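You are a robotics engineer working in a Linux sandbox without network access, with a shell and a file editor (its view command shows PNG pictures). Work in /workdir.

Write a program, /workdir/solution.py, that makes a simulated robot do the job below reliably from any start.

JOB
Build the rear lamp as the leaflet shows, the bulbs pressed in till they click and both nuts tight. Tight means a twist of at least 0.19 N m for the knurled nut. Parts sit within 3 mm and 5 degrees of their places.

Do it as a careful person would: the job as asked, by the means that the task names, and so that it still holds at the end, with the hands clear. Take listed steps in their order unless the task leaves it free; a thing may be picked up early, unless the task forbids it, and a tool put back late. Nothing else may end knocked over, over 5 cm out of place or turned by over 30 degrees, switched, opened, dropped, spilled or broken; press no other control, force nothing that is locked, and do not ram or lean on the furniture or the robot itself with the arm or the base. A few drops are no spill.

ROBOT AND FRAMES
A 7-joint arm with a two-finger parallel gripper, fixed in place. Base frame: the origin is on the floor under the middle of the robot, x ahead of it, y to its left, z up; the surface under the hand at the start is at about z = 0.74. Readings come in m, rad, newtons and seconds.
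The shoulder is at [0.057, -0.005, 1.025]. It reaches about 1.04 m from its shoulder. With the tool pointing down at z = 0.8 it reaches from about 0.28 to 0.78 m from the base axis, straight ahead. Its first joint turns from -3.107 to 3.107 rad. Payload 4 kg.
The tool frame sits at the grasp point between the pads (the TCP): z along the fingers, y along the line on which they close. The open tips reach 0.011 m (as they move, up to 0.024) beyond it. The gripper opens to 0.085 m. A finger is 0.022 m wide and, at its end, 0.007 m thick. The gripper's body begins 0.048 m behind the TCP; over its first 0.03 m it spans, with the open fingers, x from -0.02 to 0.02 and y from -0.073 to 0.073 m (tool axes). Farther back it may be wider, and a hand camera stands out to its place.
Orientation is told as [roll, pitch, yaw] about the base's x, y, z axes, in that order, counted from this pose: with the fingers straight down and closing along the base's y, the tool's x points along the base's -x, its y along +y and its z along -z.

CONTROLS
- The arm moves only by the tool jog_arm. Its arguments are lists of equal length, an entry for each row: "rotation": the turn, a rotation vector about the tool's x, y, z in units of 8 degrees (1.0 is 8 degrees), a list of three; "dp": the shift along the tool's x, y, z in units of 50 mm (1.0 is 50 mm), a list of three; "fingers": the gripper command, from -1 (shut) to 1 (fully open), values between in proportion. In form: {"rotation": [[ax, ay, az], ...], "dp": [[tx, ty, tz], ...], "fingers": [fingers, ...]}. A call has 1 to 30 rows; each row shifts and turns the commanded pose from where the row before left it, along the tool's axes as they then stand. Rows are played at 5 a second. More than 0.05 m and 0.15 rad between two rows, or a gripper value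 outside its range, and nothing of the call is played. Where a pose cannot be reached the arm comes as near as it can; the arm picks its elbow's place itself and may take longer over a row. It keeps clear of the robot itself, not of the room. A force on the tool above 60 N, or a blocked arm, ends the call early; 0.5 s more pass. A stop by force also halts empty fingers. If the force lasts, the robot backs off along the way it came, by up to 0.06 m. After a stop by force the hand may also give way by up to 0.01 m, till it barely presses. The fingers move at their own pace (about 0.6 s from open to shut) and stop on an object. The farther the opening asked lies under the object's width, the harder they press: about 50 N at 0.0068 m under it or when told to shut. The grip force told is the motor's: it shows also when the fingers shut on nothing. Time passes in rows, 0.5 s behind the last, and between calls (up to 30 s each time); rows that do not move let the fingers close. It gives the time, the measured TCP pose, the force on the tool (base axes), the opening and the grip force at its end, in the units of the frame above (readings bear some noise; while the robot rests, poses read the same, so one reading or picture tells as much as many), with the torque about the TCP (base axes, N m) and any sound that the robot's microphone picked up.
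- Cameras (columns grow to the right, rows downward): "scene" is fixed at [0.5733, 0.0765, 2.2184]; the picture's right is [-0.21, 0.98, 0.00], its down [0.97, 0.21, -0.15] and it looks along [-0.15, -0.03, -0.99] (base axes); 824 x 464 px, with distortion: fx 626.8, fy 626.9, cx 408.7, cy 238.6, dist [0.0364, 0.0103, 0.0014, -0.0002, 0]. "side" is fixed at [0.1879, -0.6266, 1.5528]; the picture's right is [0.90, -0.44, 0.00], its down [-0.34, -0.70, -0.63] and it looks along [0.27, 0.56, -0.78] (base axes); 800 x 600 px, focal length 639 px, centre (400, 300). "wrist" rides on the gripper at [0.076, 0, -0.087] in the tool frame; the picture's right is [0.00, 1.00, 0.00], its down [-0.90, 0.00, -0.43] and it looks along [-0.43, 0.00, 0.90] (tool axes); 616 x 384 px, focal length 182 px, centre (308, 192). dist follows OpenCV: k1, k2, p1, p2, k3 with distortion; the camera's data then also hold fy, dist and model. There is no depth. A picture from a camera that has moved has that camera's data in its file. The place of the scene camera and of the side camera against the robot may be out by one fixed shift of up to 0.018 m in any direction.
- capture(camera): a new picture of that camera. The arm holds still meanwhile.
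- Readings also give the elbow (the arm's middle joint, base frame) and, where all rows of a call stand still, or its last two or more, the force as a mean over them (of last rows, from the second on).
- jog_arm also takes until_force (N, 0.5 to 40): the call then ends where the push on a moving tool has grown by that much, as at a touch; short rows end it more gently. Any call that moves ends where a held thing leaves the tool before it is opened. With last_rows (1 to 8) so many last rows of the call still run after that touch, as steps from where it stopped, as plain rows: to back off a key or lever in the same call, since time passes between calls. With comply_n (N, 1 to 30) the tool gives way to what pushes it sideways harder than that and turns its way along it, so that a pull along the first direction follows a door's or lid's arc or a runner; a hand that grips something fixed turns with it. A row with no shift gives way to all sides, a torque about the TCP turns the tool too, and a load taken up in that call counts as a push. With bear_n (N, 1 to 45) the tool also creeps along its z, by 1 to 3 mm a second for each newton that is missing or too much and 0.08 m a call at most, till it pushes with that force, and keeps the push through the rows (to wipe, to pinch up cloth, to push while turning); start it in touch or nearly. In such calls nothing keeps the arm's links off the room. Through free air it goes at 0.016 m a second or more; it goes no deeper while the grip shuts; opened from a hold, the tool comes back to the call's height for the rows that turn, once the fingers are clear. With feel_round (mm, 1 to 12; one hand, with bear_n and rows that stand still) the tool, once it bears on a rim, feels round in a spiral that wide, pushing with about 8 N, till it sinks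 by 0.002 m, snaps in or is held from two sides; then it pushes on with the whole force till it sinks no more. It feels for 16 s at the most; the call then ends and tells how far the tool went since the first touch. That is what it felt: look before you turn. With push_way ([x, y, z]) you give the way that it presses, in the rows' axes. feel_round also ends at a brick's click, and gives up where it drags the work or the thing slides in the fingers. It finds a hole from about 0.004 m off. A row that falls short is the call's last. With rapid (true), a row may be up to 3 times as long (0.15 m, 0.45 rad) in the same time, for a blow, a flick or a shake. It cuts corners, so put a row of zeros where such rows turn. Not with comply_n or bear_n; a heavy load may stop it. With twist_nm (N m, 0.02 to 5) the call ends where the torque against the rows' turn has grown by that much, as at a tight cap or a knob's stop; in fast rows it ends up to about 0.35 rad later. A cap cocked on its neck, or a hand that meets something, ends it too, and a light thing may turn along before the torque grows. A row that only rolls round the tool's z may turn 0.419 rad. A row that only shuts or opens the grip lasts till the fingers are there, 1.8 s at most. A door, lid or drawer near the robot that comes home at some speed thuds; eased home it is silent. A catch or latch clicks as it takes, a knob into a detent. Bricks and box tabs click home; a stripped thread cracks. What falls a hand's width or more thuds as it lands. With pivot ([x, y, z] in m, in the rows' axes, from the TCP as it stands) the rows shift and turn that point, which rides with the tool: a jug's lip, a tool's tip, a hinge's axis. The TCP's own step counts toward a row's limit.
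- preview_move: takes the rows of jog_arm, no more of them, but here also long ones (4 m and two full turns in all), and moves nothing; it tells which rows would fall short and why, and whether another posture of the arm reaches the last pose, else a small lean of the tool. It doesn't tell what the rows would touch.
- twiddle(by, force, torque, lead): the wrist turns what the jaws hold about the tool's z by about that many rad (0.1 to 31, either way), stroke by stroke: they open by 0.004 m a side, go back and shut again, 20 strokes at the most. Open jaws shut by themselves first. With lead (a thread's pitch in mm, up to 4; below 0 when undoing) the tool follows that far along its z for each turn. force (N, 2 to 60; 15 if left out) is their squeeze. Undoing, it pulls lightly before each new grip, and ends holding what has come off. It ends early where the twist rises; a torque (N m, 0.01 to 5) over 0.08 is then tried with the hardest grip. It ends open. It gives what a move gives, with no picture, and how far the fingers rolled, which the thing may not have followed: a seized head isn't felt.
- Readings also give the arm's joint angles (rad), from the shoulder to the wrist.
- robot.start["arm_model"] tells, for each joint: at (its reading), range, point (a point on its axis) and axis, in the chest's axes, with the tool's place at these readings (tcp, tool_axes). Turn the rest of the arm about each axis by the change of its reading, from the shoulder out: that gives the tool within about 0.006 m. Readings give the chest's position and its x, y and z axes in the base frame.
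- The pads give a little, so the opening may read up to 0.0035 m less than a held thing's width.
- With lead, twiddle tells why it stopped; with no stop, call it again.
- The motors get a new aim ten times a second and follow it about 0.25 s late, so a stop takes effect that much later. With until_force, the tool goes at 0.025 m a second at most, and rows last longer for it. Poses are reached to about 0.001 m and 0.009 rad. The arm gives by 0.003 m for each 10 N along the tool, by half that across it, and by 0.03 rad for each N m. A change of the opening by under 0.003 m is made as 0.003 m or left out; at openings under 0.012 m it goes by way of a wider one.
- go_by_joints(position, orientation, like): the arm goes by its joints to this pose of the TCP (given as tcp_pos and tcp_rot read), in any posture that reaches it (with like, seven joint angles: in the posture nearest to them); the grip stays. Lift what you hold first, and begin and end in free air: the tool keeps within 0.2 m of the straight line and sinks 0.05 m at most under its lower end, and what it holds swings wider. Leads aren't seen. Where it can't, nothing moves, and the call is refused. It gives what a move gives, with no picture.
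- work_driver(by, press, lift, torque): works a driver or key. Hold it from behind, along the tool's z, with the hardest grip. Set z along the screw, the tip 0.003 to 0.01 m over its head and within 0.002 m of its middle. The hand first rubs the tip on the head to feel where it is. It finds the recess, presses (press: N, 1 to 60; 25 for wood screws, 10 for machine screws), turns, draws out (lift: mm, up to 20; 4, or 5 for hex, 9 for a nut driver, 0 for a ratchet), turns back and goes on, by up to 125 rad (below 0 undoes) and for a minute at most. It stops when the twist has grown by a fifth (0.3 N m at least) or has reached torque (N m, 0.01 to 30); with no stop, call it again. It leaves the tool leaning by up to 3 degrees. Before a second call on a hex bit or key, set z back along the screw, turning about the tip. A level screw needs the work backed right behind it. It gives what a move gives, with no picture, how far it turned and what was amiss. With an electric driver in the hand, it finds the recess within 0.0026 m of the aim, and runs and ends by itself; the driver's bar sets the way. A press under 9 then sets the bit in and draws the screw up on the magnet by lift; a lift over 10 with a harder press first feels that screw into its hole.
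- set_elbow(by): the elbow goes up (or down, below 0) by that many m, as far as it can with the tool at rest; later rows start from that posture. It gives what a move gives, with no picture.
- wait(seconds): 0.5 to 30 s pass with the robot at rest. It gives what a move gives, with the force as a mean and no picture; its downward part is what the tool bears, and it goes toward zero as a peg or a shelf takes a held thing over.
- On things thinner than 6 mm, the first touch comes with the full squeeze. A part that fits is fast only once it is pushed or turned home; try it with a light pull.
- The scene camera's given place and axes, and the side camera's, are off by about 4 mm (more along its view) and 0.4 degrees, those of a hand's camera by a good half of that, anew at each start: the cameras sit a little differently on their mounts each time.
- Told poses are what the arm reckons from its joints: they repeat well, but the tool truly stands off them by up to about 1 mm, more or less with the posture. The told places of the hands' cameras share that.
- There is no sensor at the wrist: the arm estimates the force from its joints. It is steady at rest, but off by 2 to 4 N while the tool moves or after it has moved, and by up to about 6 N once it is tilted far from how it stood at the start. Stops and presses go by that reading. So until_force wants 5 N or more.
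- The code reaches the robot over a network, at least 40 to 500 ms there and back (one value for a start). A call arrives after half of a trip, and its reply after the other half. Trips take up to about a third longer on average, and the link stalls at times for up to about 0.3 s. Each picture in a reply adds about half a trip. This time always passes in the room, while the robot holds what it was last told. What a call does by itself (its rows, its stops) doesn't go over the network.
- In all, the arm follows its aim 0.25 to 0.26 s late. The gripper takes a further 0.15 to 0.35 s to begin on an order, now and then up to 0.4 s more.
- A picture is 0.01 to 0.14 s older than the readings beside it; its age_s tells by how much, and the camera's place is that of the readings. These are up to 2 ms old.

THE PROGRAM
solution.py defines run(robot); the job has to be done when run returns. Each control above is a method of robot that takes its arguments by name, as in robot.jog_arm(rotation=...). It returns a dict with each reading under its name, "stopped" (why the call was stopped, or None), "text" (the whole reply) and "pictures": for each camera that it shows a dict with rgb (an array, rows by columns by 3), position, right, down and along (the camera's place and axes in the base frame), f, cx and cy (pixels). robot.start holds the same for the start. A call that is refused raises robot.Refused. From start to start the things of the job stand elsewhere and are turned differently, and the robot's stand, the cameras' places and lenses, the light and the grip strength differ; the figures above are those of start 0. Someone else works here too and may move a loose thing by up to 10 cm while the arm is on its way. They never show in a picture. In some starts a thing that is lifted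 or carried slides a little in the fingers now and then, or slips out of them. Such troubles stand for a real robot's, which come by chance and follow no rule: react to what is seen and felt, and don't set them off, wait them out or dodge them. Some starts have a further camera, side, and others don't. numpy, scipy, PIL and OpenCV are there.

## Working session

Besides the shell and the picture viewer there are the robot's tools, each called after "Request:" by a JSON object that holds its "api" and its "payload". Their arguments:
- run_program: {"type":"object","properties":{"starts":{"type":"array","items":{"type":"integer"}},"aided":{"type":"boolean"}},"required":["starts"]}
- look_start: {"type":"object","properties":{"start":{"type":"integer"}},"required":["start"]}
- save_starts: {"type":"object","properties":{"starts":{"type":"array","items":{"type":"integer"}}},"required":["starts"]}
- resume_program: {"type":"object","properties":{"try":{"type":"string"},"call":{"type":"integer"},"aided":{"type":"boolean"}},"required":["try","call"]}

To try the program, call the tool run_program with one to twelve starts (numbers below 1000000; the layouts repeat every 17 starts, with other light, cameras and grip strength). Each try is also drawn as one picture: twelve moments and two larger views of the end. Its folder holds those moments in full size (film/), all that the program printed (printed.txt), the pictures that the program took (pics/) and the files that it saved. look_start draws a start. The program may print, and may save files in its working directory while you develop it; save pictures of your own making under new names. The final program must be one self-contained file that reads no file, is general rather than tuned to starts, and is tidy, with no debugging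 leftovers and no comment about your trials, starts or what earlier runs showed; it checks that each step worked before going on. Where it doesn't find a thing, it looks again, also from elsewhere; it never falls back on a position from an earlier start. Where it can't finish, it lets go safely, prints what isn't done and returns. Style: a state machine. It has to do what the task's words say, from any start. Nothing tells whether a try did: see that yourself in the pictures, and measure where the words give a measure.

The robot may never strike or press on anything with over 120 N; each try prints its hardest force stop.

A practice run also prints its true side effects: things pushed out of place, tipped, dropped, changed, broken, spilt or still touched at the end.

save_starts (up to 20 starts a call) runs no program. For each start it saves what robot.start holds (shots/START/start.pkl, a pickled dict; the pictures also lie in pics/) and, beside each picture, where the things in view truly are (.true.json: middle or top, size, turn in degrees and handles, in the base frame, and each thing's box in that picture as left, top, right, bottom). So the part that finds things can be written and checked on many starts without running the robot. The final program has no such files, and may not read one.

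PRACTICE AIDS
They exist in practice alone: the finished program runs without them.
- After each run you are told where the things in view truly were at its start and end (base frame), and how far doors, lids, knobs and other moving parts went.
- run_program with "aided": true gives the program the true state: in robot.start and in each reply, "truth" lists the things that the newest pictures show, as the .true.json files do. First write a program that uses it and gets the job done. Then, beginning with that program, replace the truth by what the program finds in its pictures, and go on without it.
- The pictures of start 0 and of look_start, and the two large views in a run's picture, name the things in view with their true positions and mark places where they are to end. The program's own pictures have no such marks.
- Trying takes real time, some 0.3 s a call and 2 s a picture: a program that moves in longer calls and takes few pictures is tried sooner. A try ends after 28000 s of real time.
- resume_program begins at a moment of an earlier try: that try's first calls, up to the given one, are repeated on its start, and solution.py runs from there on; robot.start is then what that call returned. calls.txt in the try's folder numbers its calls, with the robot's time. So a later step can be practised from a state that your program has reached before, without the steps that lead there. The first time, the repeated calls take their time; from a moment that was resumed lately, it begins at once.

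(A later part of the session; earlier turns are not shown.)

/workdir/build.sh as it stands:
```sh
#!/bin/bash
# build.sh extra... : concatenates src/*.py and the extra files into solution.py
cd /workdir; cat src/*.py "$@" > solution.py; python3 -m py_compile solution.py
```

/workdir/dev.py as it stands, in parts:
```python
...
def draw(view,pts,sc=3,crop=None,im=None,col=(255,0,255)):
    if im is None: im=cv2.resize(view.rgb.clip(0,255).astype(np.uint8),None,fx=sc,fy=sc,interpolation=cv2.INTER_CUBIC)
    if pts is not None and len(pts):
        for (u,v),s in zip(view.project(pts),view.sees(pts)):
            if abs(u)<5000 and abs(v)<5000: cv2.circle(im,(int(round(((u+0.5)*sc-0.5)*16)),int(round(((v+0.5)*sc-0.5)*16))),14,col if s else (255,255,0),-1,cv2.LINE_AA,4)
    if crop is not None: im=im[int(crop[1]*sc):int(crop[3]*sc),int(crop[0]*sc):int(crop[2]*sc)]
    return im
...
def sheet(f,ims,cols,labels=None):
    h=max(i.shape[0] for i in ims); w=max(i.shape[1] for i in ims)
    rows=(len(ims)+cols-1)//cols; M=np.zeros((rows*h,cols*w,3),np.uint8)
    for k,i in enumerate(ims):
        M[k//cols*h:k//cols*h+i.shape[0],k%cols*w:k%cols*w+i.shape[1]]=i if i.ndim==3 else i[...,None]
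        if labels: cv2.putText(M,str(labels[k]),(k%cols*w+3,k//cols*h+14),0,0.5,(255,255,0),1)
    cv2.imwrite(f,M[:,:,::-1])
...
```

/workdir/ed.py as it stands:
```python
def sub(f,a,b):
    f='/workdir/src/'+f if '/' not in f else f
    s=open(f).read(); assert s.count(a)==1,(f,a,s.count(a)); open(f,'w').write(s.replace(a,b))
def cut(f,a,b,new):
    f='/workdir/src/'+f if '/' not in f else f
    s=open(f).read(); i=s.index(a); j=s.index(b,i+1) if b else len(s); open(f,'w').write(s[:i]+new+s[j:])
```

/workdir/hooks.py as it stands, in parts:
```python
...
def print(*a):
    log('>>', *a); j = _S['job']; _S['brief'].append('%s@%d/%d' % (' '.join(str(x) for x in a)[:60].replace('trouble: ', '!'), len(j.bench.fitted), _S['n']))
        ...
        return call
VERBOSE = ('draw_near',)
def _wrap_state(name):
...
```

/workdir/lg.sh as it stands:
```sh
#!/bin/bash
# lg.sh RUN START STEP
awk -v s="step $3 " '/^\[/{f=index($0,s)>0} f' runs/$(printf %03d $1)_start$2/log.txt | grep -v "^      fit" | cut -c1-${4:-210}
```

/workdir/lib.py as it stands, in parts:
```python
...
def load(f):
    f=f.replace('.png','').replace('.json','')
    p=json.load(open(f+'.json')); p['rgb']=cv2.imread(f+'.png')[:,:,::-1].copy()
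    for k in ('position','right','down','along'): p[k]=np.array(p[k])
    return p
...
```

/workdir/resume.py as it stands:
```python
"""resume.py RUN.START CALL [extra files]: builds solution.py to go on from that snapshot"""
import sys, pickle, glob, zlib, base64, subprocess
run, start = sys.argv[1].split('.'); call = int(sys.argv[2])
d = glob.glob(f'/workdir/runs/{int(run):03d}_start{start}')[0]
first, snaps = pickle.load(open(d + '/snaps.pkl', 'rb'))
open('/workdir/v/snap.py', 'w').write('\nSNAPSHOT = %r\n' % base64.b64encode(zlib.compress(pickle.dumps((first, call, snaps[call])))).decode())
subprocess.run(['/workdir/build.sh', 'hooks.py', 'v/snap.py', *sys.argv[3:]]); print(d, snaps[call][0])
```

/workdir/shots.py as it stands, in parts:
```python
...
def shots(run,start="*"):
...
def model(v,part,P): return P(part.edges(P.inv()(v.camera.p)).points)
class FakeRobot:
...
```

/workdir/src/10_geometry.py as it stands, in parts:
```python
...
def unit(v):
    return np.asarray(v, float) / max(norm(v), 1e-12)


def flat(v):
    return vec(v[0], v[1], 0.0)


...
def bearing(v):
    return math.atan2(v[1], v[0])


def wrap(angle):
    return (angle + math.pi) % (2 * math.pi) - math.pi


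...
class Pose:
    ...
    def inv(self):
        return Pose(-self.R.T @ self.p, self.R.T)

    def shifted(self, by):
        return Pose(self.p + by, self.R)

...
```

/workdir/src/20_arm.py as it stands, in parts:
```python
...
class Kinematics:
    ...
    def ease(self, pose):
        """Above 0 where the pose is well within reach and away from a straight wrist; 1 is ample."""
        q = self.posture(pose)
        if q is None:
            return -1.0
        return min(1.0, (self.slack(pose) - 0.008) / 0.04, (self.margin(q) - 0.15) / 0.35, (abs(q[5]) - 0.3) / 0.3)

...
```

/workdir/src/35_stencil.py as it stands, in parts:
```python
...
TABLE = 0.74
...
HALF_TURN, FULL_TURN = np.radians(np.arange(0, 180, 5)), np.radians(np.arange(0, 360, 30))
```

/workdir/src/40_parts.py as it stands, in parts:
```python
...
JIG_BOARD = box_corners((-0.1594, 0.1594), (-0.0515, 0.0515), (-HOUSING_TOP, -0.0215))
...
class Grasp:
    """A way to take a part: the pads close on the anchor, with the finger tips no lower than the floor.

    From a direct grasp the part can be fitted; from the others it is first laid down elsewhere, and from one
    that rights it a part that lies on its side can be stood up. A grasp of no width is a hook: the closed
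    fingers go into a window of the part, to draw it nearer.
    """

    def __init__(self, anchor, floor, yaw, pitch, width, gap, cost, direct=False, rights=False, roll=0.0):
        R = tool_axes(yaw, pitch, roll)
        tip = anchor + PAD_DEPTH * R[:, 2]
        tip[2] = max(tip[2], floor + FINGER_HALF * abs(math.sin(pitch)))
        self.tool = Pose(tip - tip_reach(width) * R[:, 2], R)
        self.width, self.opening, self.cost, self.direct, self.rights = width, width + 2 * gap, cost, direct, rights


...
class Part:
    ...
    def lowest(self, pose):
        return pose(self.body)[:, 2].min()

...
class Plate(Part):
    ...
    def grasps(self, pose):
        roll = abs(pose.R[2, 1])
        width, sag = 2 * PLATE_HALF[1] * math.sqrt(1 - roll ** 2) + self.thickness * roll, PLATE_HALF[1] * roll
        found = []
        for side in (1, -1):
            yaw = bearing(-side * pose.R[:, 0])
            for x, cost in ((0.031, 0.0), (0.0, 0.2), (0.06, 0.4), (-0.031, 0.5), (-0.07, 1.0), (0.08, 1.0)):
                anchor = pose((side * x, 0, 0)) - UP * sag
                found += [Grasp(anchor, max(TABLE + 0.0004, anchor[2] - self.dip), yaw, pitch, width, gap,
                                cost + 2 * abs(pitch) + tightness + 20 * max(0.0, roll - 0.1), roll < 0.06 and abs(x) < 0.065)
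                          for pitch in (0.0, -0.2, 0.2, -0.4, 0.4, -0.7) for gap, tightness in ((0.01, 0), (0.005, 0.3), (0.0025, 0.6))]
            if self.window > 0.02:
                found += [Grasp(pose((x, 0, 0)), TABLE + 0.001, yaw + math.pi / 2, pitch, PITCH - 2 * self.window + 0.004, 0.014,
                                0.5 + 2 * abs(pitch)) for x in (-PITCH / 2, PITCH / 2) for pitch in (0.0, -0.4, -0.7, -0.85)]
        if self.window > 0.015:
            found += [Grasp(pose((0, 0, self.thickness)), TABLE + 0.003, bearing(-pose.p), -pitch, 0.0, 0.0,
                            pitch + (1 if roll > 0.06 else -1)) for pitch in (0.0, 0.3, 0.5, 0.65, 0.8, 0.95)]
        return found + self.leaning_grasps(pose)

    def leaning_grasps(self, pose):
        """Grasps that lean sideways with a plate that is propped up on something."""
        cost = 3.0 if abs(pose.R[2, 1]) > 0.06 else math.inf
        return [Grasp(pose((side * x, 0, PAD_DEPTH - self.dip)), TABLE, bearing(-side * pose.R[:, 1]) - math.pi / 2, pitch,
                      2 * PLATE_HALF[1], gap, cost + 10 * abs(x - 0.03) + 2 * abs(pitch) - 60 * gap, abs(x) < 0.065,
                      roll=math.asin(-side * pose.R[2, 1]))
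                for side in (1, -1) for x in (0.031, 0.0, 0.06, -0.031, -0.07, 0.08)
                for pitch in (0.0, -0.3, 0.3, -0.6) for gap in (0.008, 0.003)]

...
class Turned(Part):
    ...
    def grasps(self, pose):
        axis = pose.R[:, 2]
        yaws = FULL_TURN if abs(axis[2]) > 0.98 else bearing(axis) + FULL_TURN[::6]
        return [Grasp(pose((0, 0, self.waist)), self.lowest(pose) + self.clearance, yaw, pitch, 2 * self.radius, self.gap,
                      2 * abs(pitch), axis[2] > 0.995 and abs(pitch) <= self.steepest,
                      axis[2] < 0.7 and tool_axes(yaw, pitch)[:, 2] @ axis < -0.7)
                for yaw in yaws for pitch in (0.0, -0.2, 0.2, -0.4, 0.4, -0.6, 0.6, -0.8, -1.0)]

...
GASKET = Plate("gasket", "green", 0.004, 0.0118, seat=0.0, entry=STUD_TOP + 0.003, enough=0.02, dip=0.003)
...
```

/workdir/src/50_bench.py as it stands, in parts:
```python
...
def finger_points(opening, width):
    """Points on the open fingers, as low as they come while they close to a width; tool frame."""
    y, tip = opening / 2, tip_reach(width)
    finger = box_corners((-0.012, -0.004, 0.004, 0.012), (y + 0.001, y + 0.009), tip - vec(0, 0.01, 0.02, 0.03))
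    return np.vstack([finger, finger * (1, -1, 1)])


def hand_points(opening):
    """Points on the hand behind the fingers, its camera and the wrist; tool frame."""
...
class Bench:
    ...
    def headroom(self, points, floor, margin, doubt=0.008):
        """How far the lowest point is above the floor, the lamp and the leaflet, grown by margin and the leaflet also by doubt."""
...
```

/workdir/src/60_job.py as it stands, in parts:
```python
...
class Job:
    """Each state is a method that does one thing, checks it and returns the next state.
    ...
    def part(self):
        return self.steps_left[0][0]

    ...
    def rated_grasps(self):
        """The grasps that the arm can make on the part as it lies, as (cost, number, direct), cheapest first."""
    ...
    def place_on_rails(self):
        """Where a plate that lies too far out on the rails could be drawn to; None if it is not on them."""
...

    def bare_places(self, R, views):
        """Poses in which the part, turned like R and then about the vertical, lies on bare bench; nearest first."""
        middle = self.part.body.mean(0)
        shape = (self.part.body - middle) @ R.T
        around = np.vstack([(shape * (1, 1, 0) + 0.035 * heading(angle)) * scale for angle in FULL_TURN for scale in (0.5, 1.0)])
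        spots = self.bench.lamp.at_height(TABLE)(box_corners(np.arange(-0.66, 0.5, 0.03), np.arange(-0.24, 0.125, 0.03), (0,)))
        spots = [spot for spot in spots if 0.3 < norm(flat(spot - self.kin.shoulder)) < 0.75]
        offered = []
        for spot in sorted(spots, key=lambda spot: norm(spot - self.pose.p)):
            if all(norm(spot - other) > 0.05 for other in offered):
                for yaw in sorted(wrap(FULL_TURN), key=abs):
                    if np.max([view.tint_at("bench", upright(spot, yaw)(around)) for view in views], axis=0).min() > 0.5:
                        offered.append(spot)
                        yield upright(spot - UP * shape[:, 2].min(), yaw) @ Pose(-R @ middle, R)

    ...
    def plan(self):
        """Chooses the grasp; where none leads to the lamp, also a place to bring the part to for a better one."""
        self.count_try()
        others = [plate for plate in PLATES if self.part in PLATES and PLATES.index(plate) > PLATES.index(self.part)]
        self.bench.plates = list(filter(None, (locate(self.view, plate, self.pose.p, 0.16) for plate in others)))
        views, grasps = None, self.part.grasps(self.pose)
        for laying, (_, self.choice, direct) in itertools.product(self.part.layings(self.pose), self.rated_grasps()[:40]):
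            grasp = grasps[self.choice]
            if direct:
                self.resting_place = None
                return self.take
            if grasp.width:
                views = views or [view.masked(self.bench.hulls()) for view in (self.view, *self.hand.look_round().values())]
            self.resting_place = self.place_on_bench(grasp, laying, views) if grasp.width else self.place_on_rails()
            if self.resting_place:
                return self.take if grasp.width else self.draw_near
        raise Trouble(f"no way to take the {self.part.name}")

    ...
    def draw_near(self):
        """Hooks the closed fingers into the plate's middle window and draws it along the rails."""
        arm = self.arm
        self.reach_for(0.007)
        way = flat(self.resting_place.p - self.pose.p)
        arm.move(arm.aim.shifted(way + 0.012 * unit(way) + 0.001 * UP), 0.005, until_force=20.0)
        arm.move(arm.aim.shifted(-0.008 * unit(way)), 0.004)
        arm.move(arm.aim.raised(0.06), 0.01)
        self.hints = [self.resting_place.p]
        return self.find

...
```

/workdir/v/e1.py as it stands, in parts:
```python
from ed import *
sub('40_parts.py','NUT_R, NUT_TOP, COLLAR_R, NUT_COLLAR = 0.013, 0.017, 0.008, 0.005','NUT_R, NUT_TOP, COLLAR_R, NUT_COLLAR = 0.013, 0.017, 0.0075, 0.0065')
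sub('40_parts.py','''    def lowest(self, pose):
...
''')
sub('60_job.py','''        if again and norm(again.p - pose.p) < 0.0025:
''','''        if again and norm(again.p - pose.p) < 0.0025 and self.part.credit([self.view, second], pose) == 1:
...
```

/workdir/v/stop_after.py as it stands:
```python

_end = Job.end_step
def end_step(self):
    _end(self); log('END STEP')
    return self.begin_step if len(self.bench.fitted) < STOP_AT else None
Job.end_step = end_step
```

```bash
cd /workdir && ./lg.sh 51 127 2 190 | grep -v "^\[recover\|^\[plan" | head -30; echo ....; ./lg.sh 51 128 2 190 | grep -v "^\[recover\|^\[plan" | head -32; echo ....; ./lg.sh 51 128 4 200 | grep -v "^\[recover\|^\[plan" | head -36; echo ....;  ./lg.sh 51 130 0 200 | grep -v "^\[plan" | sed -n 8,40p
```

```text
[find] step 2 call 388 shot 90 t=602 p=[0.547 0.244 0.868] q=[ 0.4  0.7 -0.1  1.4  0.1  1.   0.1]
    found bulb [0.4217 0.2564 0.7487] tilt 1.49 [([0.762, -0.073, 0.749], 85), ([0.617, -0.166, 0.749], 85), ([0.421, 0.256, 0.749], 85)] cpu 1.2
    grasp 0 cost 0.00 risk 0.57 ease 0.64 pitch 0.79 w 0.018/0.038 rest None plates 0 cpu 0.1
[take] step 2 call 396 shot 94 t=610 p=[0.427 0.151 0.862] q=[ 0.3  0.5 -0.1  1.9  0.1  0.7  0.2]
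      #401 jog_arm t=621 p=[0.4419, 0.2506, 0.7843] F=[0.9, 1.3, 0.0] T=[-0.21, 0.5, 0.13] w=0.0380/0 stop='touch' heard=None 
>> trouble: something is in the way at the bulb
[find] step 2 call 402 shot 95 t=622 p=[0.442 0.25  0.834] q=[-0.1  1.2 -0.9  1.2  0.2  1.6  2.2]
    found bulb [0.4218 0.2572 0.7486] tilt 1.49 [([0.762, -0.073, 0.749], 85), ([0.617, -0.166, 0.749], 85), ([0.421, 0.256, 0.749], 85)] cpu 0.4
    grasp 1 cost 0.30 risk 0.21 ease 0.57 pitch 0.79 w 0.018/0.028 rest None plates 0 cpu 0.1
[take] step 2 call 409 shot 97 t=633 p=[0.414 0.158 0.862] q=[ 0.3  0.4 -0.1  2.   0.1  0.7  0.2]
      #414 jog_arm t=645 p=[0.4427, 0.2512, 0.7839] F=[0.2, 2.4, -0.1] T=[-0.31, 0.31, 0.18] w=0.0284/0 stop='touch' heard=None 
>> trouble: something is in the way at the bulb
[find] step 2 call 415 shot 98 t=646 p=[0.442 0.25  0.834] q=[-0.1  1.2 -0.9  1.1  0.2  1.6  2.2]
    found bulb [0.4217 0.2574 0.7487] tilt 1.49 [([0.762, -0.073, 0.749], 85), ([0.617, -0.166, 0.749], 85), ([0.421, 0.256, 0.749], 85)] cpu 0.4
    grasp 2 cost 0.00 risk 0.00 ease 0.90 pitch 0.00 w 0.018/0.032 rest [0.4033 0.3264 0.7472] plates 0 cpu 0.3
[take] step 2 call 425 shot 102 t=658 p=[0.415 0.158 0.863] q=[ 0.3  0.4 -0.1  2.   0.1  0.7  0.2]
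[lay_down] step 2 call 436 shot 104 t=675 p=[0.427 0.256 0.797] q=[ 0.2  0.8 -0.6  1.8  0.6  0.8  1.7]
      #438 jog_arm t=679 p=[0.4264, 0.3195, 0.7673] F=[-0.9, 0.4, -0.4] T=[-0.03, -0.07, 0.05] w=0.0180/20 stop='touch' heard=None 
[find] step 2 call 440 shot 104 t=682 p=[0.427 0.319 0.827] q=[ 0.3  0.8 -0.7  1.7  0.6  0.9  1.6]
    found bulb [0.4211 0.3212 0.7486] tilt 1.49 [([0.762, -0.073, 0.749], 85), ([0.617, -0.166, 0.749], 85), ([0.42, 0.321, 0.749], 85)] cpu 0.4
    grasp 0 cost 0.00 risk 0.38 ease 0.88 pitch 0.79 w 0.018/0.038 rest None plates 0 cpu 0.1
[take] step 2 call 447 shot 106 t=692 p=[0.425 0.223 0.863] q=[ 0.4  0.5 -0.2  1.8  0.1  0.8  0.1]
      #452 jog_arm t=704 p=[0.4426, 0.3146, 0.7699] F=[1.0, 1.7, 2.1] T=[-0.18, 0.2, 0.28] w=0.0380/0 stop='touch' heard=None 
>> trouble: something is in the way at the bulb
[find] step 2 call 453 shot 107 t=705 p=[0.442 0.314 0.82 ] q=[ 0.1  1.3 -0.9  1.   0.2  1.5  2.1]
    found bulb [0.4214 0.3213 0.7486] tilt 1.49 [([0.762, -0.073, 0.749], 85), ([0.617, -0.166, 0.749], 85), ([0.42, 0.321, 0.749], 85)] cpu 0.4
    grasp 0 cost 0.00 risk 0.38 ease 0.88 pitch 0.79 w 0.018/0.038 rest None plates 0 cpu 0.1
[take] step 2 call 460 shot 109 t=716 p=[0.424 0.224 0.863] q=[ 0.5  0.5 -0.1  1.8  0.1  0.8  0.1]
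>> trouble: something is in the way at the bulb
[find] step 2 call 466 shot 110 t=728 p=[0.441 0.314 0.818] q=[ 0.1  1.3 -0.9  1.   0.2  1.5  2.1]
....
[find] step 2 call 216 shot 54 t=431 p=[ 0.49  -0.08   0.856] q=[ 0.5  0.8  1.1  1.8 -0.8  1.1 -0.6]
    found bulb [ 0.2969 -0.1884  0.7484] tilt 1.48 [([0.297, -0.189, 0.749], 85), ([0.6, -0.104, 0.749], 85), ([0.428, -0.185, 0.749], 85)] cpu 1.2
    grasp 10 cost 0.40 risk 0.77 ease 1.00 pitch 0.40 w 0.018/0.032 rest [ 0.3891 -0.3962  0.747 ] plates 0 cpu 0.6
[take] step 2 call 227 shot 60 t=444 p=[ 0.233 -0.254  0.874] q=[-0.3  0.6  0.9  2.  -0.4  1.1  0.7]
[lay_down] step 2 call 240 shot 62 t=467 p=[ 0.297 -0.19   0.798] q=[-0.2  0.8  0.9  2.  -0.7  1.1  0.4]
      #242 jog_arm t=474 p=[0.3976, -0.3818, 0.7681] F=[-0.4, -0.1, 2.2] T=[-0.27, 0.05, 0.06] w=0.0180/18 stop='touch' heard=None 
[find] step 2 call 244 shot 62 t=478 p=[ 0.398 -0.382  0.828] q=[-0.6  1.   0.9  1.4 -1.   1.5 -0.4]
    found bulb [ 0.3981 -0.3814  0.7485] tilt 1.48 [([0.399, -0.38, 0.749], 85), ([0.6, -0.104, 0.749], 85), ([0.428, -0.185, 0.749], 85)] cpu 0.7
    grasp 0 cost 0.00 risk 0.70 ease 1.00 pitch 0.79 w 0.018/0.038 rest None plates 0 cpu 0.2
[take] step 2 call 251 shot 64 t=490 p=[ 0.284 -0.41   0.862] q=[-0.5  0.7  0.9  1.7 -0.7  1.   0.8]
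[bring] step 2 call 264 shot 66 t=514 p=[ 0.41  -0.363  0.798] q=[ 0.3  1.5  1.5  1.7 -0.8  1.  -1. ]
      held [ 1.3 -0.  27.5] now None None  TRUE [-6.2 -0.1  6.7] 9
      held [ 1.3 -0.  27.5] now [0.1 0.  0. ] 0.4  TRUE [-6.1 -0.9  6.5] 8
    lined up [61.  -0.  17.1 83.8 19.5 16.9]
[insert] step 2 call 275 shot 68 t=532 p=[ 0.5   -0.002  0.83 ] q=[ 0.1  1.1  0.8  1.3 -0.8  1.8 -0.1]
      height 17.1 (enough 8.0) low 17.1
      #276 jog_arm t=535 p=[0.5005, -0.0024, 0.829] F=[1.1, -0.4, 3.3] T=[-0.08, -0.1, -0.03] w=0.0180/18 stop='touch' heard=None 
      height 16.0 (enough 8.0) low 16.0
      height 16.0 (enough 8.0) low 16.0
[draw_out] step 2 call 276 shot 68 t=535 p=[ 0.5   -0.002  0.829] q=[ 0.1  1.1  0.8  1.3 -0.8  1.8 -0.1]
      height 16.0 (enough 8.0) low 16.0
      height 17.0 (enough 8.0) low 17.0
[bring] step 2 call 278 shot 68 t=537 p=[ 0.5   -0.002  0.83 ] q=[ 0.1  1.1  0.8  1.3 -0.8  1.8 -0.1]
      held [ 1.3 -0.  27.5] now None None  TRUE [-6.2  0.1  7.4] 8
      held [ 1.3 -0.  27.5] now [-0.2  0.  -0. ] 0.4  TRUE [-5.5 -0.7  7. ] 8
    lined up [63.  -0.1 17.  85.9 19.3 17.1]
[insert] step 2 call 289 shot 70 t=552 p=[ 0.5   -0.001  0.83 ] q=[ 0.1  1.1  0.8  1.3 -0.8  1.8 -0.1]
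      height 17.0 (enough 8.0) low 17.0
      #290 jog_arm t=554 p=[0.5002, -0.0006, 0.8289] F=[-0.3, -3.6, 3.1] T=[0.3, -0.19, -0.32] w=0.0180/18 stop='touch' heard=None 
      height 16.2 (enough 8.0) low 16.2
      height 16.2 (enough 8.0) low 16.2
[draw_out] step 2 call 290 shot 70 t=554 p=[ 0.5   -0.001  0.829] q=[ 0.1  1.1  0.8  1.3 -0.8  1.8 -0.1]
....
[find] step 4 call 566 shot 118 t=997 p=[ 0.49  -0.051  0.876] q=[ 0.5  0.7  1.   1.8 -0.6  1.   0.6]
    found bulb [ 0.4288 -0.1862  0.7488] tilt 1.48 [([0.49, 0.012, 0.791], 0), ([0.49, -0.05, 0.791], 0), ([0.428, -0.185, 0.749], 85)] cpu 2.6
    grasp 5 cost 1.00 risk 3.49 ease 0.64 pitch 0.00 w 0.038/0.054 rest [ 0.3902 -0.3969  0.747 ] plates 0 cpu 0.9
[take] step 4 call 582 shot 127 t=1022 p=[ 0.342 -0.249  0.863] q=[ 0.   0.6  1.1  2.  -0.7  0.9  1. ]
      #587 jog_arm t=1033 p=[0.4287, -0.1861, 0.7702] F=[0.9, -1.4, 3.4] T=[0.17, 0.18, -0.01] w=0.0544/0 stop='touch' heard=None 
>> trouble: something is in the way at the bulb
[find] step 4 call 588 shot 128 t=1035 p=[ 0.429 -0.186  0.821] q=[ 0.1  0.7  0.9  2.  -0.7  0.8  1.2]
    found bulb [ 0.4292 -0.1861  0.7489] tilt 1.48 [([0.49, 0.012, 0.791], 0), ([0.49, -0.05, 0.791], 0), ([0.428, -0.185, 0.749], 85)] cpu 0.5
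    grasp 25 cost 1.00 risk 3.49 ease 0.64 pitch 0.00 w 0.038/0.054 rest [ 0.4158 -0.3412  0.747 ] plates 0 cpu 0.7
[take] step 4 call 597 shot 132 t=1044 p=[ 0.336 -0.256  0.864] q=[ 0.   0.6  1.1  2.  -0.7  0.9  1. ]
      #608 jog_arm t=1068 p=[0.4282, -0.1922, 0.7711] F=[2.1, -0.8, 1.4] T=[0.04, 0.32, 0.0] w=0.0388/17 stop='touch' heard=None 
      #609 jog_arm t=1070 p=[0.4285, -0.1928, 0.7668] F=[0.5, -0.3, 1.7] T=[-0.11, 0.06, 0.1] w=0.0388/17 stop='touch' heard=None 
>> trouble: the bulb does not come free
[find] step 4 call 612 shot 134 t=1074 p=[ 0.428 -0.191  0.877] q=[ 0.4  1.   1.6  1.9 -1.   1.4 -1.5]
    found bulb [ 0.4283 -0.1942  0.7488] tilt 1.48 [([0.49, 0.012, 0.791], 0), ([0.49, -0.05, 0.791], 0), ([0.428, -0.193, 0.749], 85)] cpu 0.5
    grasp 5 cost 1.00 risk 3.50 ease 0.66 pitch 0.00 w 0.038/0.054 rest [ 0.39   -0.3667  0.747 ] plates 0 cpu 0.7
[take] step 4 call 622 shot 138 t=1089 p=[ 0.337 -0.256  0.863] q=[-0.   0.6  1.1  2.  -0.7  0.9  0.9]
      #627 jog_arm t=1100 p=[0.4282, -0.1941, 0.7702] F=[-1.2, -2.1, 3.2] T=[0.31, -0.15, 0.11] w=0.0548/0 stop='touch' heard=None 
>> trouble: something is in the way at the bulb
[find] step 4 call 628 shot 139 t=1102 p=[ 0.429 -0.193  0.821] q=[ 0.1  0.7  0.8  1.9 -0.7  0.8  1.1]
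    found bulb [ 0.4284 -0.1944  0.7488] tilt 1.48 [([0.49, 0.012, 0.791], 0), ([0.49, -0.05, 0.791], 0), ([0.428, -0.193, 0.749], 85)] cpu 0.6
    grasp 25 cost 1.00 risk 3.49 ease 0.66 pitch 0.00 w 0.038/0.054 rest [ 0.4093 -0.3345  0.747 ] plates 0 cpu 0.6
[take] step 4 call 637 shot 143 t=1111 p=[ 0.335 -0.262  0.864] q=[-0.   0.6  1.1  2.  -0.7  0.9  0.9]
      #642 jog_arm t=1126 p=[0.4297, -0.1944, 0.7701] F=[0.4, -0.5, 2.1] T=[-0.02, -0.01, -0.06] w=0.0548/0 stop='touch' heard=None 
>> trouble: something is in the way at the bulb
[find] step 4 call 643 shot 144 t=1128 p=[ 0.429 -0.194  0.82 ] q=[ 0.3  1.1  1.5  1.9 -1.1  1.3 -1.6]
    found bulb [ 0.4287 -0.1944  0.7489] tilt 1.48 [([0.49, 0.012, 0.791], 0), ([0.49, -0.05, 0.791], 0), ([0.428, -0.193, 0.749], 85)] cpu 0.5
    grasp 5 cost 1.00 risk 3.49 ease 0.66 pitch 0.00 w 0.038/0.054 rest [ 0.3898 -0.3666  0.747 ] plates 0 cpu 0.6
[take] step 4 call 652 shot 148 t=1141 p=[ 0.335 -0.262  0.864] q=[-0.   0.6  1.1  2.  -0.7  0.9  0.9]
[lay_down] step 4 call 663 shot 150 t=1161 p=[ 0.428 -0.194  0.795] q=[ 0.   0.7  0.8  2.  -0.7  0.8  1.2]
      #665 jog_arm t=1167 p=[0.3991, -0.3504, 0.7651] F=[-1.1, 0.2, 3.7] T=[0.01, -0.12, -0.02] w=0.0388/17 stop='touch' heard=None 
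[find] step 4 call 667 shot 150 t=1170 p=[ 0.399 -0.35   0.825] q=[-0.3  0.8  0.9  1.7 -0.7  1.   0.9]
    found bulb [ 0.3989 -0.3518  0.7485] tilt 1.48 [([0.49, 0.012, 0.791], 0), ([0.49, -0.05, 0.791], 0), ([0.399, -0.351, 0.749], 85)] cpu 0.4
    grasp 0 cost 0.00 risk 0.70 ease 0.91 pitch 0.79 w 0.018/0.038 rest None plates 0 cpu 0.1
[take] step 4 call 674 shot 152 t=1179 p=[ 0.286 -0.384  0.864] q=[-0.4  0.7  1.   1.8 -0.7  1.   0.9]
[bring] step 4 call 685 shot 154 t=1200 p=[ 0.409 -0.332  0.798] q=[ 0.4  1.5  1.5  1.8 -0.9  1.  -0.9]
....
    grasp 0 cost 0.00 risk 0.00 ease 1.00 pitch 0.00 w 0.058/0.078 rest None plates 1 cpu 1.9
[take] step 0 call 34 shot 14 t=78 p=[0.281 0.451 0.863] q=[ 1.2  0.6  0.2  1.6 -0.1  0.9  0.3]
[bring] step 0 call 47 shot 16 t=97 p=[0.232 0.549 0.801] q=[ 1.4  0.9  0.3  1.3 -0.3  1.  -0.3]
    INJECTED DROP at [0.3078 0.3687 0.8496] [0.0437 0.0608 0.0777]
>> trouble: the part left the fingers
[recover] step 0 call 49 shot 16 t=100 p=[0.308 0.369 0.85 ] q=[ 0.9  0.6 -0.1  1.8  0.1  0.8  1.2]
      #50 jog_arm t=107 p=[0.3067, 0.3683, 0.7679] F=[-0.1, 0.7, 1.4] T=[0.05, -0.08, 0.1] w=0.0000/32 stop='touch' heard=None 
[find] step 0 call 52 shot 16 t=110 p=[0.307 0.369 0.828] q=[ 0.9  0.6 -0.1  1.8  0.1  0.7  1.2]
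    found gasket [0.3042 0.3262 0.7423] tilt 0.00 [([0.304, 0.328, 0.742], 180)] cpu 0.8
    grasp 44 cost 1.40 risk 2.75 ease 1.00 pitch 0.20 w 0.058/0.063 rest None plates 0 cpu 1.8
[take] step 0 call 59 shot 18 t=119 p=[0.353 0.272 0.863] q=[ 0.9  0.5  0.3  1.9 -0.2  0.8  0.4]
[bring] step 0 call 72 shot 20 t=140 p=[0.257 0.37  0.787] q=[ 1.2  0.7 -0.   1.8  0.3  0.7  1. ]
      held [-57.7   0.   33. ] now [ 8.1 -0.5 18.2] 16.4 SLID TRUE [ 8.4 -0.1 19.6] 163
      slip on path [([65, 47, 84], 2.36), ([67, 23, 84], 2.37), ([69, 0, 84], 2.37)] rows 3 at [0.0687 0.0003 0.0843] 2.37
>> trouble: the part left the fingers
[recover] step 0 call 78 shot 21 t=148 p=[0.333 0.429 0.856] q=[1.3 0.8 0.1 1.4 0.4 1.2 0.9]
      #79 jog_arm t=148 p=[0.3328, 0.429, 0.8608] F=[0.1, 2.3, -0.1] T=[-0.23, -0.1, -0.13] w=0.0000/35 stop='stopped in row 1: the held thing left the tool; the commanded pose is now the measured one
[find] step 0 call 80 shot 21 t=150 p=[0.332 0.43  0.906] q=[1.3 0.7 0.1 1.3 0.4 1.3 1. ]
      fallen near [0.3328 0.4292 0.8562] -> [0.3808 0.3866 0.7888] [-0.0073 -0.005   1.    ] [([0.381, 0.388, 0.788], 180)] cpu 9.3
      fallen near [0.3808 0.3866 0.7868] -> [0.3806 0.3874 0.7886] [-0.0005  0.0039  1.    ] [([0.381, 0.388, 0.788], 180)] cpu 9.4
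    found gasket [0.3806 0.3874 0.7886] tilt 0.00 [([0.381, 0.388, 0.788], 180)] cpu 19.8
    grasp 0 cost 0.00 risk 0.00 ease 1.00 pitch 0.00 w 0.058/0.078 rest None plates 0 cpu 1.9
[take] step 0 call 94 shot 25 t=176 p=[0.415 0.286 0.864] q=[ 0.9  0.6  0.3  1.7 -0.2  0.9  0.4]
[bring] step 0 call 106 shot 27 t=203 p=[0.368 0.416 0.833] q=[ 0.9  0.7 -0.   1.6  0.   0.9  1. ]
      held [-30.7  -0.   14. ] now [0.4 0.  0.9] 0.1  TRUE [1.3 0.7 1.4] 180
      held [-30.7  -0.   14. ] now [0.3 0.  0.5] 0.1  TRUE [0.8 0.5 1.3] 180
    lined up [  0.3   0.4  39.1 125.3   0.1  39.1]
[insert] step 0 call 117 shot 29 t=216 p=[0.36  0.402 0.828] q=[ 0.8  0.7 -0.1  1.6  0.1  0.8  1.3]
      height 39.1 (enough 20.0) low 39.1
      #118 jog_arm t=218 p=[0.3602, 0.4024, 0.8177] F=[1.2, 2.0, 0.9] T=[-0.33, 0.0, 0.08] w=0.0581/43 stop='' heard=None 
      #119 jog_arm t=221 p=[0.3599, 0.4022, 0.7918] F=[0.0, -0.4, 1.8] T=[0.12, -0.19, 0.09] w=0.0581/43 stop='touch' heard=None 
      #120 jog_arm t=222 p=[0.3599, 0.4022, 0.7918] F=[-0.1, -0.6, 1.7] T=[0.11, -0.21, 0.11] w=0.0581/43 stop='' heard=None 
      held [-30.7  -0.   14. ] now [0.6 0.  0.5] 0.2  TRUE [1.4 0.5 1.1] 180
```

```bash
cd /workdir && python - <<'E'
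from ed import *
sub('40_parts.py','''        if self.window > 0.015:
            found += [Grasp(pose((0, 0, self.thickness)), TABLE + 0.003, bearing(-pose.p), -pitch, 0.0, 0.0,
                            pitch + (1 if roll > 0.06 else -1)) for pitch in (0.0, 0.3, 0.5, 0.65, 0.8, 0.95)]
        return found + self.leaning_grasps(pose)
''','''        return found + self.hooks(pose) + self.leaning_grasps(pose)

    def hooks(self, pose):
        """Hooks in the middle window; a small window takes only a corner of the finger tips."""
        return [Grasp(pose((0, 0, self.thickness)), TABLE + 0.002, bearing(-pose.p), -pitch, 0.0, 0.0,
                      pitch + (1 if abs(pose.R[2, 1]) > 0.06 else -1))
                for pitch in (0.0, 0.3, 0.5, 0.65, 0.8, 0.95) if pitch > 0.4 or self.window > 0.015]
''')
sub('40_parts.py',"fingers go into a window of the part, to draw it nearer.","fingers go into a window of the part, to draw it to a better place.")
sub('60_job.py','''    def bare_places(''','''    def place_off_jig(self):
        """Where a plate that lies against the lamp could be drawn to; None if it is clear of the jig, or on top of the lamp."""
        lamp, pose = self.bench.lamp, self.pose
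        against = (abs(lamp.inv()(pose(self.part.body))) < JIG_BOARD.max(0) + (0.005, 0.005, 1)).all(1).any()
        away = unit(flat(pose.R[:, 1])) * np.sign(pose.R[:, 1] @ flat(pose.p - lamp.p))
        return pose.shifted(0.022 * away) if against and self.part.lowest(pose) < TABLE + 0.012 else None

    def bare_places(''')
sub('60_job.py',"if grasp.width else self.place_on_rails()","if grasp.width else self.place_on_rails() or self.place_off_jig()")
sub('60_job.py','''"""Hooks the closed fingers into the plate's middle window and draws it along the rails."""''','''"""Hooks the closed fingers into the plate's middle window and draws it to its resting place."""''')
E
sed -i 's/draw_near/drag/g' src/60_job.py hooks.py v/bulbdbg.py; grep -n "drag" src/*.py; grep -n "^\[" runs/051_start305/log.txt | sed -n 7,9p; grep -n "^\[" runs/051_start125/log.txt | grep "step 1" | sed -n 5,7p
cat > v/x305.py <<'E'
STOP_AT = 1
VERBOSE = ('drag',)
E
python resume.py 51.305 52 v/stop_after.py v/x305.py
```

```text
src/60_job.py:21:    A part that cannot be fitted as it lies first goes through drag or lay_down, and one that does not go on through
src/60_job.py:286:                return self.take if grasp.width else self.drag
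src/60_job.py:331:    def drag(self):
17:[recover] step 0 call 49 shot 16 t=119 p=[0.414 0.39  0.848] q=[ 0.8  0.7 -0.   1.5  0.   0.9  1.5]
19:[find] step 0 call 52 shot 16 t=129 p=[0.414 0.39  0.84 ] q=[ 0.8  0.7 -0.   1.5  0.   0.9  1.5]
21:[plan] step 0 call 59 shot 18 t=141 p=[0.444 0.288 0.863] q=[ 0.9  0.6  0.4  1.7 -0.3  0.9  0.4]
85:[recover] step 1 call 165 shot 40 t=338 p=[0.408 0.381 0.85 ] q=[ 0.9  0.7  0.2  1.5 -0.1  0.9 -1.2]
87:[find] step 1 call 168 shot 40 t=346 p=[0.409 0.381 0.86 ] q=[ 0.9  0.7  0.2  1.5 -0.1  0.9 -1.2]
89:[plan] step 1 call 175 shot 42 t=357 p=[0.436 0.278 0.863] q=[ 0.5  0.6 -0.2  1.7  0.1  0.9  0.1]
/workdir/runs/051_start305 find
```

Request:
{"api": "resume_program", "payload": {"try": "051_start305", "call": 52, "aided": true}}

```text
start 305: the program ran to its end; ended at 1698 s after 497 calls; force stops 0; side effects: none; picture: runs/052_start305/film.png
truly, at the start (base frame, m): lamp gasket middle [0.315, 0.581, 0.756], turned 47.0 degrees; lamp reflector middle [0.254, 0.636, 0.762], turned 45.0 degrees; amber lens middle [0.401, 0.302, 0.756], turned 5.0 degrees; red lens middle [0.681, 0.398, 0.756], turned 44.0 degrees; white lens middle [0.621, 0.49, 0.756], turned 131.0 degrees; lamp bezel middle [0.165, 0.697, 0.757], turned 46.0 degrees; lamp bulb middle [0.488, 0.185, 0.749], turned -116.0 degrees; lamp bulb middle [0.767, 0.062, 0.749], turned -102.0 degrees; lamp bulb middle [0.738, 0.241, 0.749], turned -17.0 degrees; knurled nut middle [0.658, 0.105, 0.748], turned -104.0 degrees; knurled nut middle [0.319, 0.348, 0.748], turned 119.0 degrees
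truly, at the end (base frame, m): lamp gasket middle [0.445, 0.374, 0.756], turned 135.0 degrees; lamp reflector middle [0.254, 0.636, 0.762], turned 45.0 degrees; amber lens middle [0.401, 0.302, 0.756], turned 5.0 degrees; red lens middle [0.681, 0.398, 0.756], turned 44.0 degrees; white lens middle [0.621, 0.49, 0.756], turned 131.0 degrees; lamp bezel middle [0.165, 0.697, 0.757], turned 46.0 degrees; lamp bulb middle [0.488, 0.185, 0.749], turned -116.0 degrees; lamp bulb middle [0.767, 0.062, 0.749], turned -102.0 degrees; lamp bulb middle [0.738, 0.241, 0.749], turned -17.0 degrees; knurled nut middle [0.658, 0.105, 0.748], turned -104.0 degrees; knurled nut middle [0.319, 0.348, 0.748], turned 119.0 degrees
take the gasket@0/66; !no way to take the gasket@0/73; !no way to take the gasket@0/80; !no way to take the gasket@0/87; !the gasket is not in sight@0/212; !no way to take the gasket@0/219; !no way to take the gasket@0/226; !no way to take the gasket@0/233; !no way to take the gasket@0/240; !no way to take the gasket@0/247; !the gasket is not in sight@0/371; !no way to take the gasket@0/378; !no way to take the gasket@0/385; !no way to take the gasket@0/392; !no way to take the gasket@0/399; !no way to take the gasket@0/406; !the gasket is not in sight@0/531; !no way to take the gasket@0/539; !no way to take the gasket@0/546; not done: fit the gasket, fit the reflector, fit the bulb, f@0/549
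```

```bash
cd /workdir && cat > t76.py <<'E'
from shots import *
V=shots(52,305)
v=V[0]; P=V[2].pose
print(P.p,P.R,P.tilt)
R=FakeRobot(); R.start=pickle.load(open('runs/052_start305/snaps.pkl','rb'))[0]; j=Job(R); j.bench.lamp=v.lamp; j.bench.leaflet=v.leaflet; j.view=v; j.pose=P
G=GASKET.grasps(P); r=j.rated_grasps(); print(len(G),r, j.place_off_jig(), j.place_on_rails())
for g in GASKET.hooks(P):
    f=g.tool(finger_points(0,0)); h=g.tool(hand_points(0))
    print(g.tool.tilt, j.bench.headroom(f,TABLE-0.002,0), j.bench.headroom(h,TABLE+0.008,0.005), j.kin.ease(g.tool), v.lamp.inv()(g.tool.p))
sheet('v/a.png',[draw(v,model(v,GASKET,P),1.5)],1)
E
python t76.py
```

```text
[0.4443 0.3752 0.7545] [[-0.7082 -0.6172 -0.3429]
 [ 0.706  -0.6179 -0.3461]
 [ 0.0018 -0.4872  0.8733]] 0.5088570750879047
316 [] <dev.Pose object at 0x7f77c1d19d90> None
0.4999999999999999 0.008077460438762118 0.028951294358909196 -0.42816694832810087 [0.0008 0.0702 0.0014]
0.6499999999999999 0.007138821376569404 0.02489005851573134 -0.5763454180902491 [ 0.001   0.0724 -0.    ]
0.8 0.006488424779020785 0.020493832179169447 -0.6526825278798402 [ 0.0012  0.0743 -0.0018]
0.9499999999999998 0.006140877151525448 0.015861345115041225 -0.5639934814923784 [ 0.0013  0.0759 -0.0037]
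```

```bash
cd /workdir && python - <<'E'
from ed import *
cut('40_parts.py','    def hooks(self, pose):','    def leaning_grasps','''    def hooks(self, pose):
        """Hooks in the middle window; a small window takes only a corner of the finger tips."""
        return [Grasp(pose((0, 0, self.thickness)), TABLE + 0.002, bearing(-pose.p) + swivel, -pitch, 0.0, 0.0,
                      pitch + 0.1 * abs(swivel) + (1 if abs(pose.R[2, 1]) > 0.06 else -1))
                for pitch in (0.0, 0.3, 0.5, 0.65, 0.8, 0.95) for swivel in wrap(FULL_TURN[::3]) if pitch > 0.4 or self.window > 0.015]

''')
E
python t76.py | cut -c1-300 | sed -n 4,12p; cat > v/x305.py <<'E'
STOP_AT = 1
MOST_TROUBLES = 3
VERBOSE = ('drag',)
E
python resume.py 51.305 52 v/stop_after.py v/x305.py
```

```text
328 [(np.float64(17.964418651739365), 217, False), (np.float64(18.472377853306586), 219, False), (np.float64(19.227967084909242), 221, False), (np.float64(20.387433472928876), 223, False)] <dev.Pose object at 0x7f2fec11ab10> None
0.4999999999999999 0.008077460438762118 0.028951294358909196 -0.42816694832810087 [0.0008 0.0702 0.0014]
0.4999999999999999 0.008077460438762118 0.007026731942067044 1.0 [-0.0081  0.0627  0.0014]
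0.4999999999999999 0.008077460438762118 0.0002498769928981348 -0.5327612913968799 [-0.0006  0.0538  0.0014]
0.4999999999999999 0.008077460438762118 0.007026731942067044 1.0 [0.0083 0.0613 0.0014]
0.6499999999999999 0.007138821376569404 0.02489005851573134 -0.5763454180902491 [ 0.001   0.0724 -0.    ]
0.6499999999999999 0.007138821376569404 0.0013144444993435922 1.0 [-0.0102  0.0629 -0.    ]
0.6499999999999999 0.007138821376569404 -0.0038113588502797224 -0.6271522686346961 [-0.0008  0.0516 -0.    ]
0.6499999999999999 0.007138821376569404 0.0013144444993435922 1.0 [ 0.0105  0.0611 -0.    ]
/workdir/runs/051_start305 find
```

Request:
{"api": "resume_program", "payload": {"try": "051_start305", "call": 52, "aided": true}}

```text
start 305: the program ran to its end; ended at 259 s after 56 calls; force stops 0; side effects: none; picture: runs/053_start305/film.png
truly, at the start (base frame, m): lamp gasket middle [0.315, 0.581, 0.756], turned 47.0 degrees; lamp reflector middle [0.254, 0.636, 0.762], turned 45.0 degrees; amber lens middle [0.401, 0.302, 0.756], turned 5.0 degrees; red lens middle [0.681, 0.398, 0.756], turned 44.0 degrees; white lens middle [0.621, 0.49, 0.756], turned 131.0 degrees; lamp bezel middle [0.165, 0.697, 0.757], turned 46.0 degrees; lamp bulb middle [0.488, 0.185, 0.749], turned -116.0 degrees; lamp bulb middle [0.767, 0.062, 0.749], turned -102.0 degrees; lamp bulb middle [0.738, 0.241, 0.749], turned -17.0 degrees; knurled nut middle [0.658, 0.105, 0.748], turned -104.0 degrees; knurled nut middle [0.319, 0.348, 0.748], turned 119.0 degrees
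truly, at the end (base frame, m): lamp gasket middle [0.445, 0.374, 0.756], turned 135.0 degrees; lamp reflector middle [0.254, 0.636, 0.762], turned 45.0 degrees; amber lens middle [0.401, 0.302, 0.756], turned 5.0 degrees; red lens middle [0.681, 0.398, 0.756], turned 44.0 degrees; white lens middle [0.621, 0.49, 0.756], turned 131.0 degrees; lamp bezel middle [0.165, 0.697, 0.757], turned 46.0 degrees; lamp bulb middle [0.488, 0.185, 0.749], turned -116.0 degrees; lamp bulb middle [0.767, 0.062, 0.749], turned -102.0 degrees; lamp bulb middle [0.738, 0.241, 0.749], turned -17.0 degrees; knurled nut middle [0.658, 0.105, 0.748], turned -104.0 degrees; knurled nut middle [0.319, 0.348, 0.748], turned 119.0 degrees
!something is in the way at the gasket@0/64; !something is in the way at the gasket@0/77; !something is in the way at the gasket@0/105; not done: fit the gasket, fit the reflector, fit the bulb, f@0/108
```

```bash
cd /workdir && grep -v "^      fit" runs/053_start305/log.txt | cut -c1-200 | head -50; cat > v/x305.py <<'E'
STOP_AT = 2
MOST_TROUBLES = 4
VERBOSE = ('drag',)
E
python resume.py 51.125 168 v/stop_after.py v/x305.py
```

```text
[find] step 0 call 52 shot 0 t=129 p=[0.414 0.39  0.84 ] q=[ 0.8  0.7 -0.   1.5  0.   0.9  1.5]
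    found gasket [0.4437 0.3745 0.7563] tilt 0.51 [([0.445, 0.374, 0.756], 29)] cpu 1.5
[plan] step 0 call 59 shot 2 t=142 p=[0.444 0.288 0.863] q=[ 0.9  0.6  0.4  1.7 -0.3  0.9  0.4]
    grasp 217 cost 1.66 risk 12.81 ease 1.00 pitch 0.50 w 0.000/0.000 rest [0.4288 0.3597 0.7545] plates 0 cpu 2.2
[drag] step 0 call 59 shot 2 t=142 p=[0.444 0.288 0.863] q=[ 0.9  0.6  0.4  1.7 -0.3  0.9  0.4]
      #60 jog_arm t=151 p=[0.4493, 0.3681, 0.8146] F=[1.2, 1.7, 0.2] T=[-0.18, 0.08, 0.28] w=0.0000/39 stop='' heard=None 
      #61 jog_arm t=152 p=[0.4494, 0.3681, 0.815] F=[1.2, 1.7, 0.2] T=[-0.17, 0.08, 0.28] w=0.0000/38 stop='' heard=None 
      #63 jog_arm t=154 p=[0.4509, 0.3675, 0.8148] F=[0.6, 1.6, 0.2] T=[-0.22, 0.03, 0.16] w=0.0000/39 stop='' heard=None 
      #64 jog_arm t=157 p=[0.4502, 0.3674, 0.7819] F=[0.9, 1.3, 1.4] T=[-0.26, 0.07, 0.34] w=0.0000/38 stop='touch' heard=None 
>> trouble: something is in the way at the gasket
[recover] step 0 call 64 shot 3 t=157 p=[0.45  0.367 0.782] q=[ 0.3  0.9 -0.3  1.5 -0.4  0.9  2. ]
[find] step 0 call 65 shot 3 t=159 p=[0.45  0.367 0.832] q=[ 0.3  0.9 -0.3  1.4 -0.3  1.   2. ]
    found gasket [0.4436 0.3744 0.7564] tilt 0.50 [([0.445, 0.374, 0.756], 29)] cpu 1.5
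[plan] step 0 call 72 shot 5 t=173 p=[0.467 0.272 0.863] q=[ 0.8  0.6  0.4  1.6 -0.3  0.9  0.4]
    grasp 219 cost 1.66 risk 13.24 ease 1.00 pitch 0.50 w 0.000/0.000 rest [0.4287 0.3596 0.7547] plates 0 cpu 2.2
[drag] step 0 call 72 shot 5 t=173 p=[0.467 0.272 0.863] q=[ 0.8  0.6  0.4  1.6 -0.3  0.9  0.4]
      #73 jog_arm t=182 p=[0.4381, 0.3804, 0.8143] F=[0.0, 1.2, 0.7] T=[-0.08, -0.07, -0.05] w=0.0000/39 stop='' heard=None 
      #74 jog_arm t=183 p=[0.4377, 0.3805, 0.8146] F=[0.2, 1.2, 0.4] T=[-0.05, -0.05, -0.1] w=0.0000/39 stop='' heard=None 
      #76 jog_arm t=185 p=[0.437, 0.3816, 0.8147] F=[0.3, 1.2, 0.0] T=[-0.11, -0.09, -0.17] w=0.0000/38 stop='' heard=None 
      #77 jog_arm t=188 p=[0.436, 0.3817, 0.7842] F=[0.5, 2.0, 1.6] T=[-0.25, 0.32, -0.08] w=0.0000/39 stop='touch' heard=None 
>> trouble: something is in the way at the gasket
[recover] step 0 call 77 shot 6 t=188 p=[0.436 0.382 0.784] q=[ 1.5  1.2  1.   1.4 -0.5  1.1 -1.5]
[find] step 0 call 78 shot 6 t=190 p=[0.437 0.381 0.834] q=[ 1.6  1.1  1.   1.4 -0.4  1.1 -1.5]
    found gasket [0.4434 0.3741 0.7565] tilt 0.51 [([0.445, 0.374, 0.756], 29)] cpu 0.9
[plan] step 0 call 85 shot 8 t=203 p=[0.468 0.271 0.863] q=[ 0.8  0.6  0.4  1.6 -0.3  0.9  0.4]
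    grasp 219 cost 1.66 risk 13.20 ease 1.00 pitch 0.50 w 0.000/0.000 rest [0.4285 0.3592 0.7547] plates 0 cpu 1.8
[drag] step 0 call 85 shot 8 t=203 p=[0.468 0.271 0.863] q=[ 0.8  0.6  0.4  1.6 -0.3  0.9  0.4]
      #86 jog_arm t=211 p=[0.4385, 0.3794, 0.8141] F=[1.0, 1.0, 1.5] T=[-0.18, 0.22, -0.1] w=0.0000/39 stop='' heard=None 
      #87 jog_arm t=213 p=[0.4383, 0.379, 0.8145] F=[1.2, 1.2, 1.5] T=[-0.21, 0.25, -0.16] w=0.0000/38 stop='' heard=None 
      #89 jog_arm t=215 p=[0.4371, 0.3796, 0.8144] F=[1.5, 1.2, 1.5] T=[-0.11, 0.3, -0.21] w=0.0000/38 stop='' heard=None 
      #90 jog_arm t=218 p=[0.4369, 0.3794, 0.7795] F=[-0.7, 0.3, 3.0] T=[-0.01, 0.27, -0.14] w=0.0000/38 stop='touch' heard=None 
      #91 jog_arm t=220 p=[0.4149, 0.3546, 0.7807] F=[0.5, -0.1, 0.3] T=[0.1, 0.16, -0.14] w=0.0000/38 stop='' heard=None 
      #92 jog_arm t=222 p=[0.4203, 0.3605, 0.7807] F=[0.1, -0.2, 0.2] T=[-0.11, -0.02, -0.12] w=0.0000/38 stop='' heard=None 
      #93 jog_arm t=224 p=[0.4196, 0.3608, 0.8408] F=[0.2, 2.1, 0.6] T=[-0.24, 0.11, -0.35] w=0.0000/38 stop='' heard=None 
[find] step 0 call 93 shot 9 t=224 p=[0.42  0.361 0.841] q=[ 1.6  1.   1.1  1.5 -0.4  1.1 -1.5]
    found gasket [0.4433 0.3746 0.7565] tilt 0.51 [([0.445, 0.374, 0.756], 29)] cpu 1.0
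[plan] step 0 call 100 shot 11 t=238 p=[0.452 0.256 0.863] q=[ 0.8  0.6  0.4  1.7 -0.3  0.9  0.5]
    grasp 217 cost 1.66 risk 13.51 ease 1.00 pitch 0.50 w 0.000/0.000 rest [0.4285 0.3597 0.7547] plates 0 cpu 1.8
[drag] step 0 call 100 shot 11 t=238 p=[0.452 0.256 0.863] q=[ 0.8  0.6  0.4  1.7 -0.3  0.9  0.5]
      #101 jog_arm t=246 p=[0.4487, 0.3682, 0.8148] F=[1.0, 0.9, 0.8] T=[-0.07, 0.1, 0.32] w=0.0000/36 stop='' heard=None 
      #102 jog_arm t=248 p=[0.4486, 0.3683, 0.8152] F=[0.9, 0.9, 0.7] T=[-0.07, 0.09, 0.32] w=0.0000/36 stop='' heard=None 
      #104 jog_arm t=250 p=[0.4503, 0.3675, 0.8153] F=[0.3, 0.9, 0.8] T=[-0.07, 0.01, 0.26] w=0.0000/36 stop='' heard=None 
      #105 jog_arm t=253 p=[0.45, 0.3668, 0.7816] F=[-0.2, 0.6, 3.0] T=[-0.22, -0.21, 0.21] w=0.0000/36 stop='touch' heard=None 
>> trouble: something is in the way at the gasket
[give_up] step 0 call 105 shot 12 t=253 p=[0.45  0.367 0.782] q=[ 0.3  0.9 -0.3  1.5 -0.4  0.9  2. ]
[withdraw] step 0 call 106 shot 12 t=254 p=[0.45  0.368 0.832] q=[ 0.3  0.9 -0.3  1.4 -0.4  1.   2. ]
[report] step 0 call 108 shot 12 t=259 p=[0.425 0.344 1.12 ] q=[ 0.3  0.5 -0.3  1.1 -0.4  1.6  1.7]
>> not done: fit the gasket, fit the reflector, fit the bulb, fit the bulb, fit the bulb, fit the amber lens, fit the red lens, fit the white lens, fit the bezel, fit the nut, fit the nut, tighten the
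/workdir/runs/051_start125 find
```

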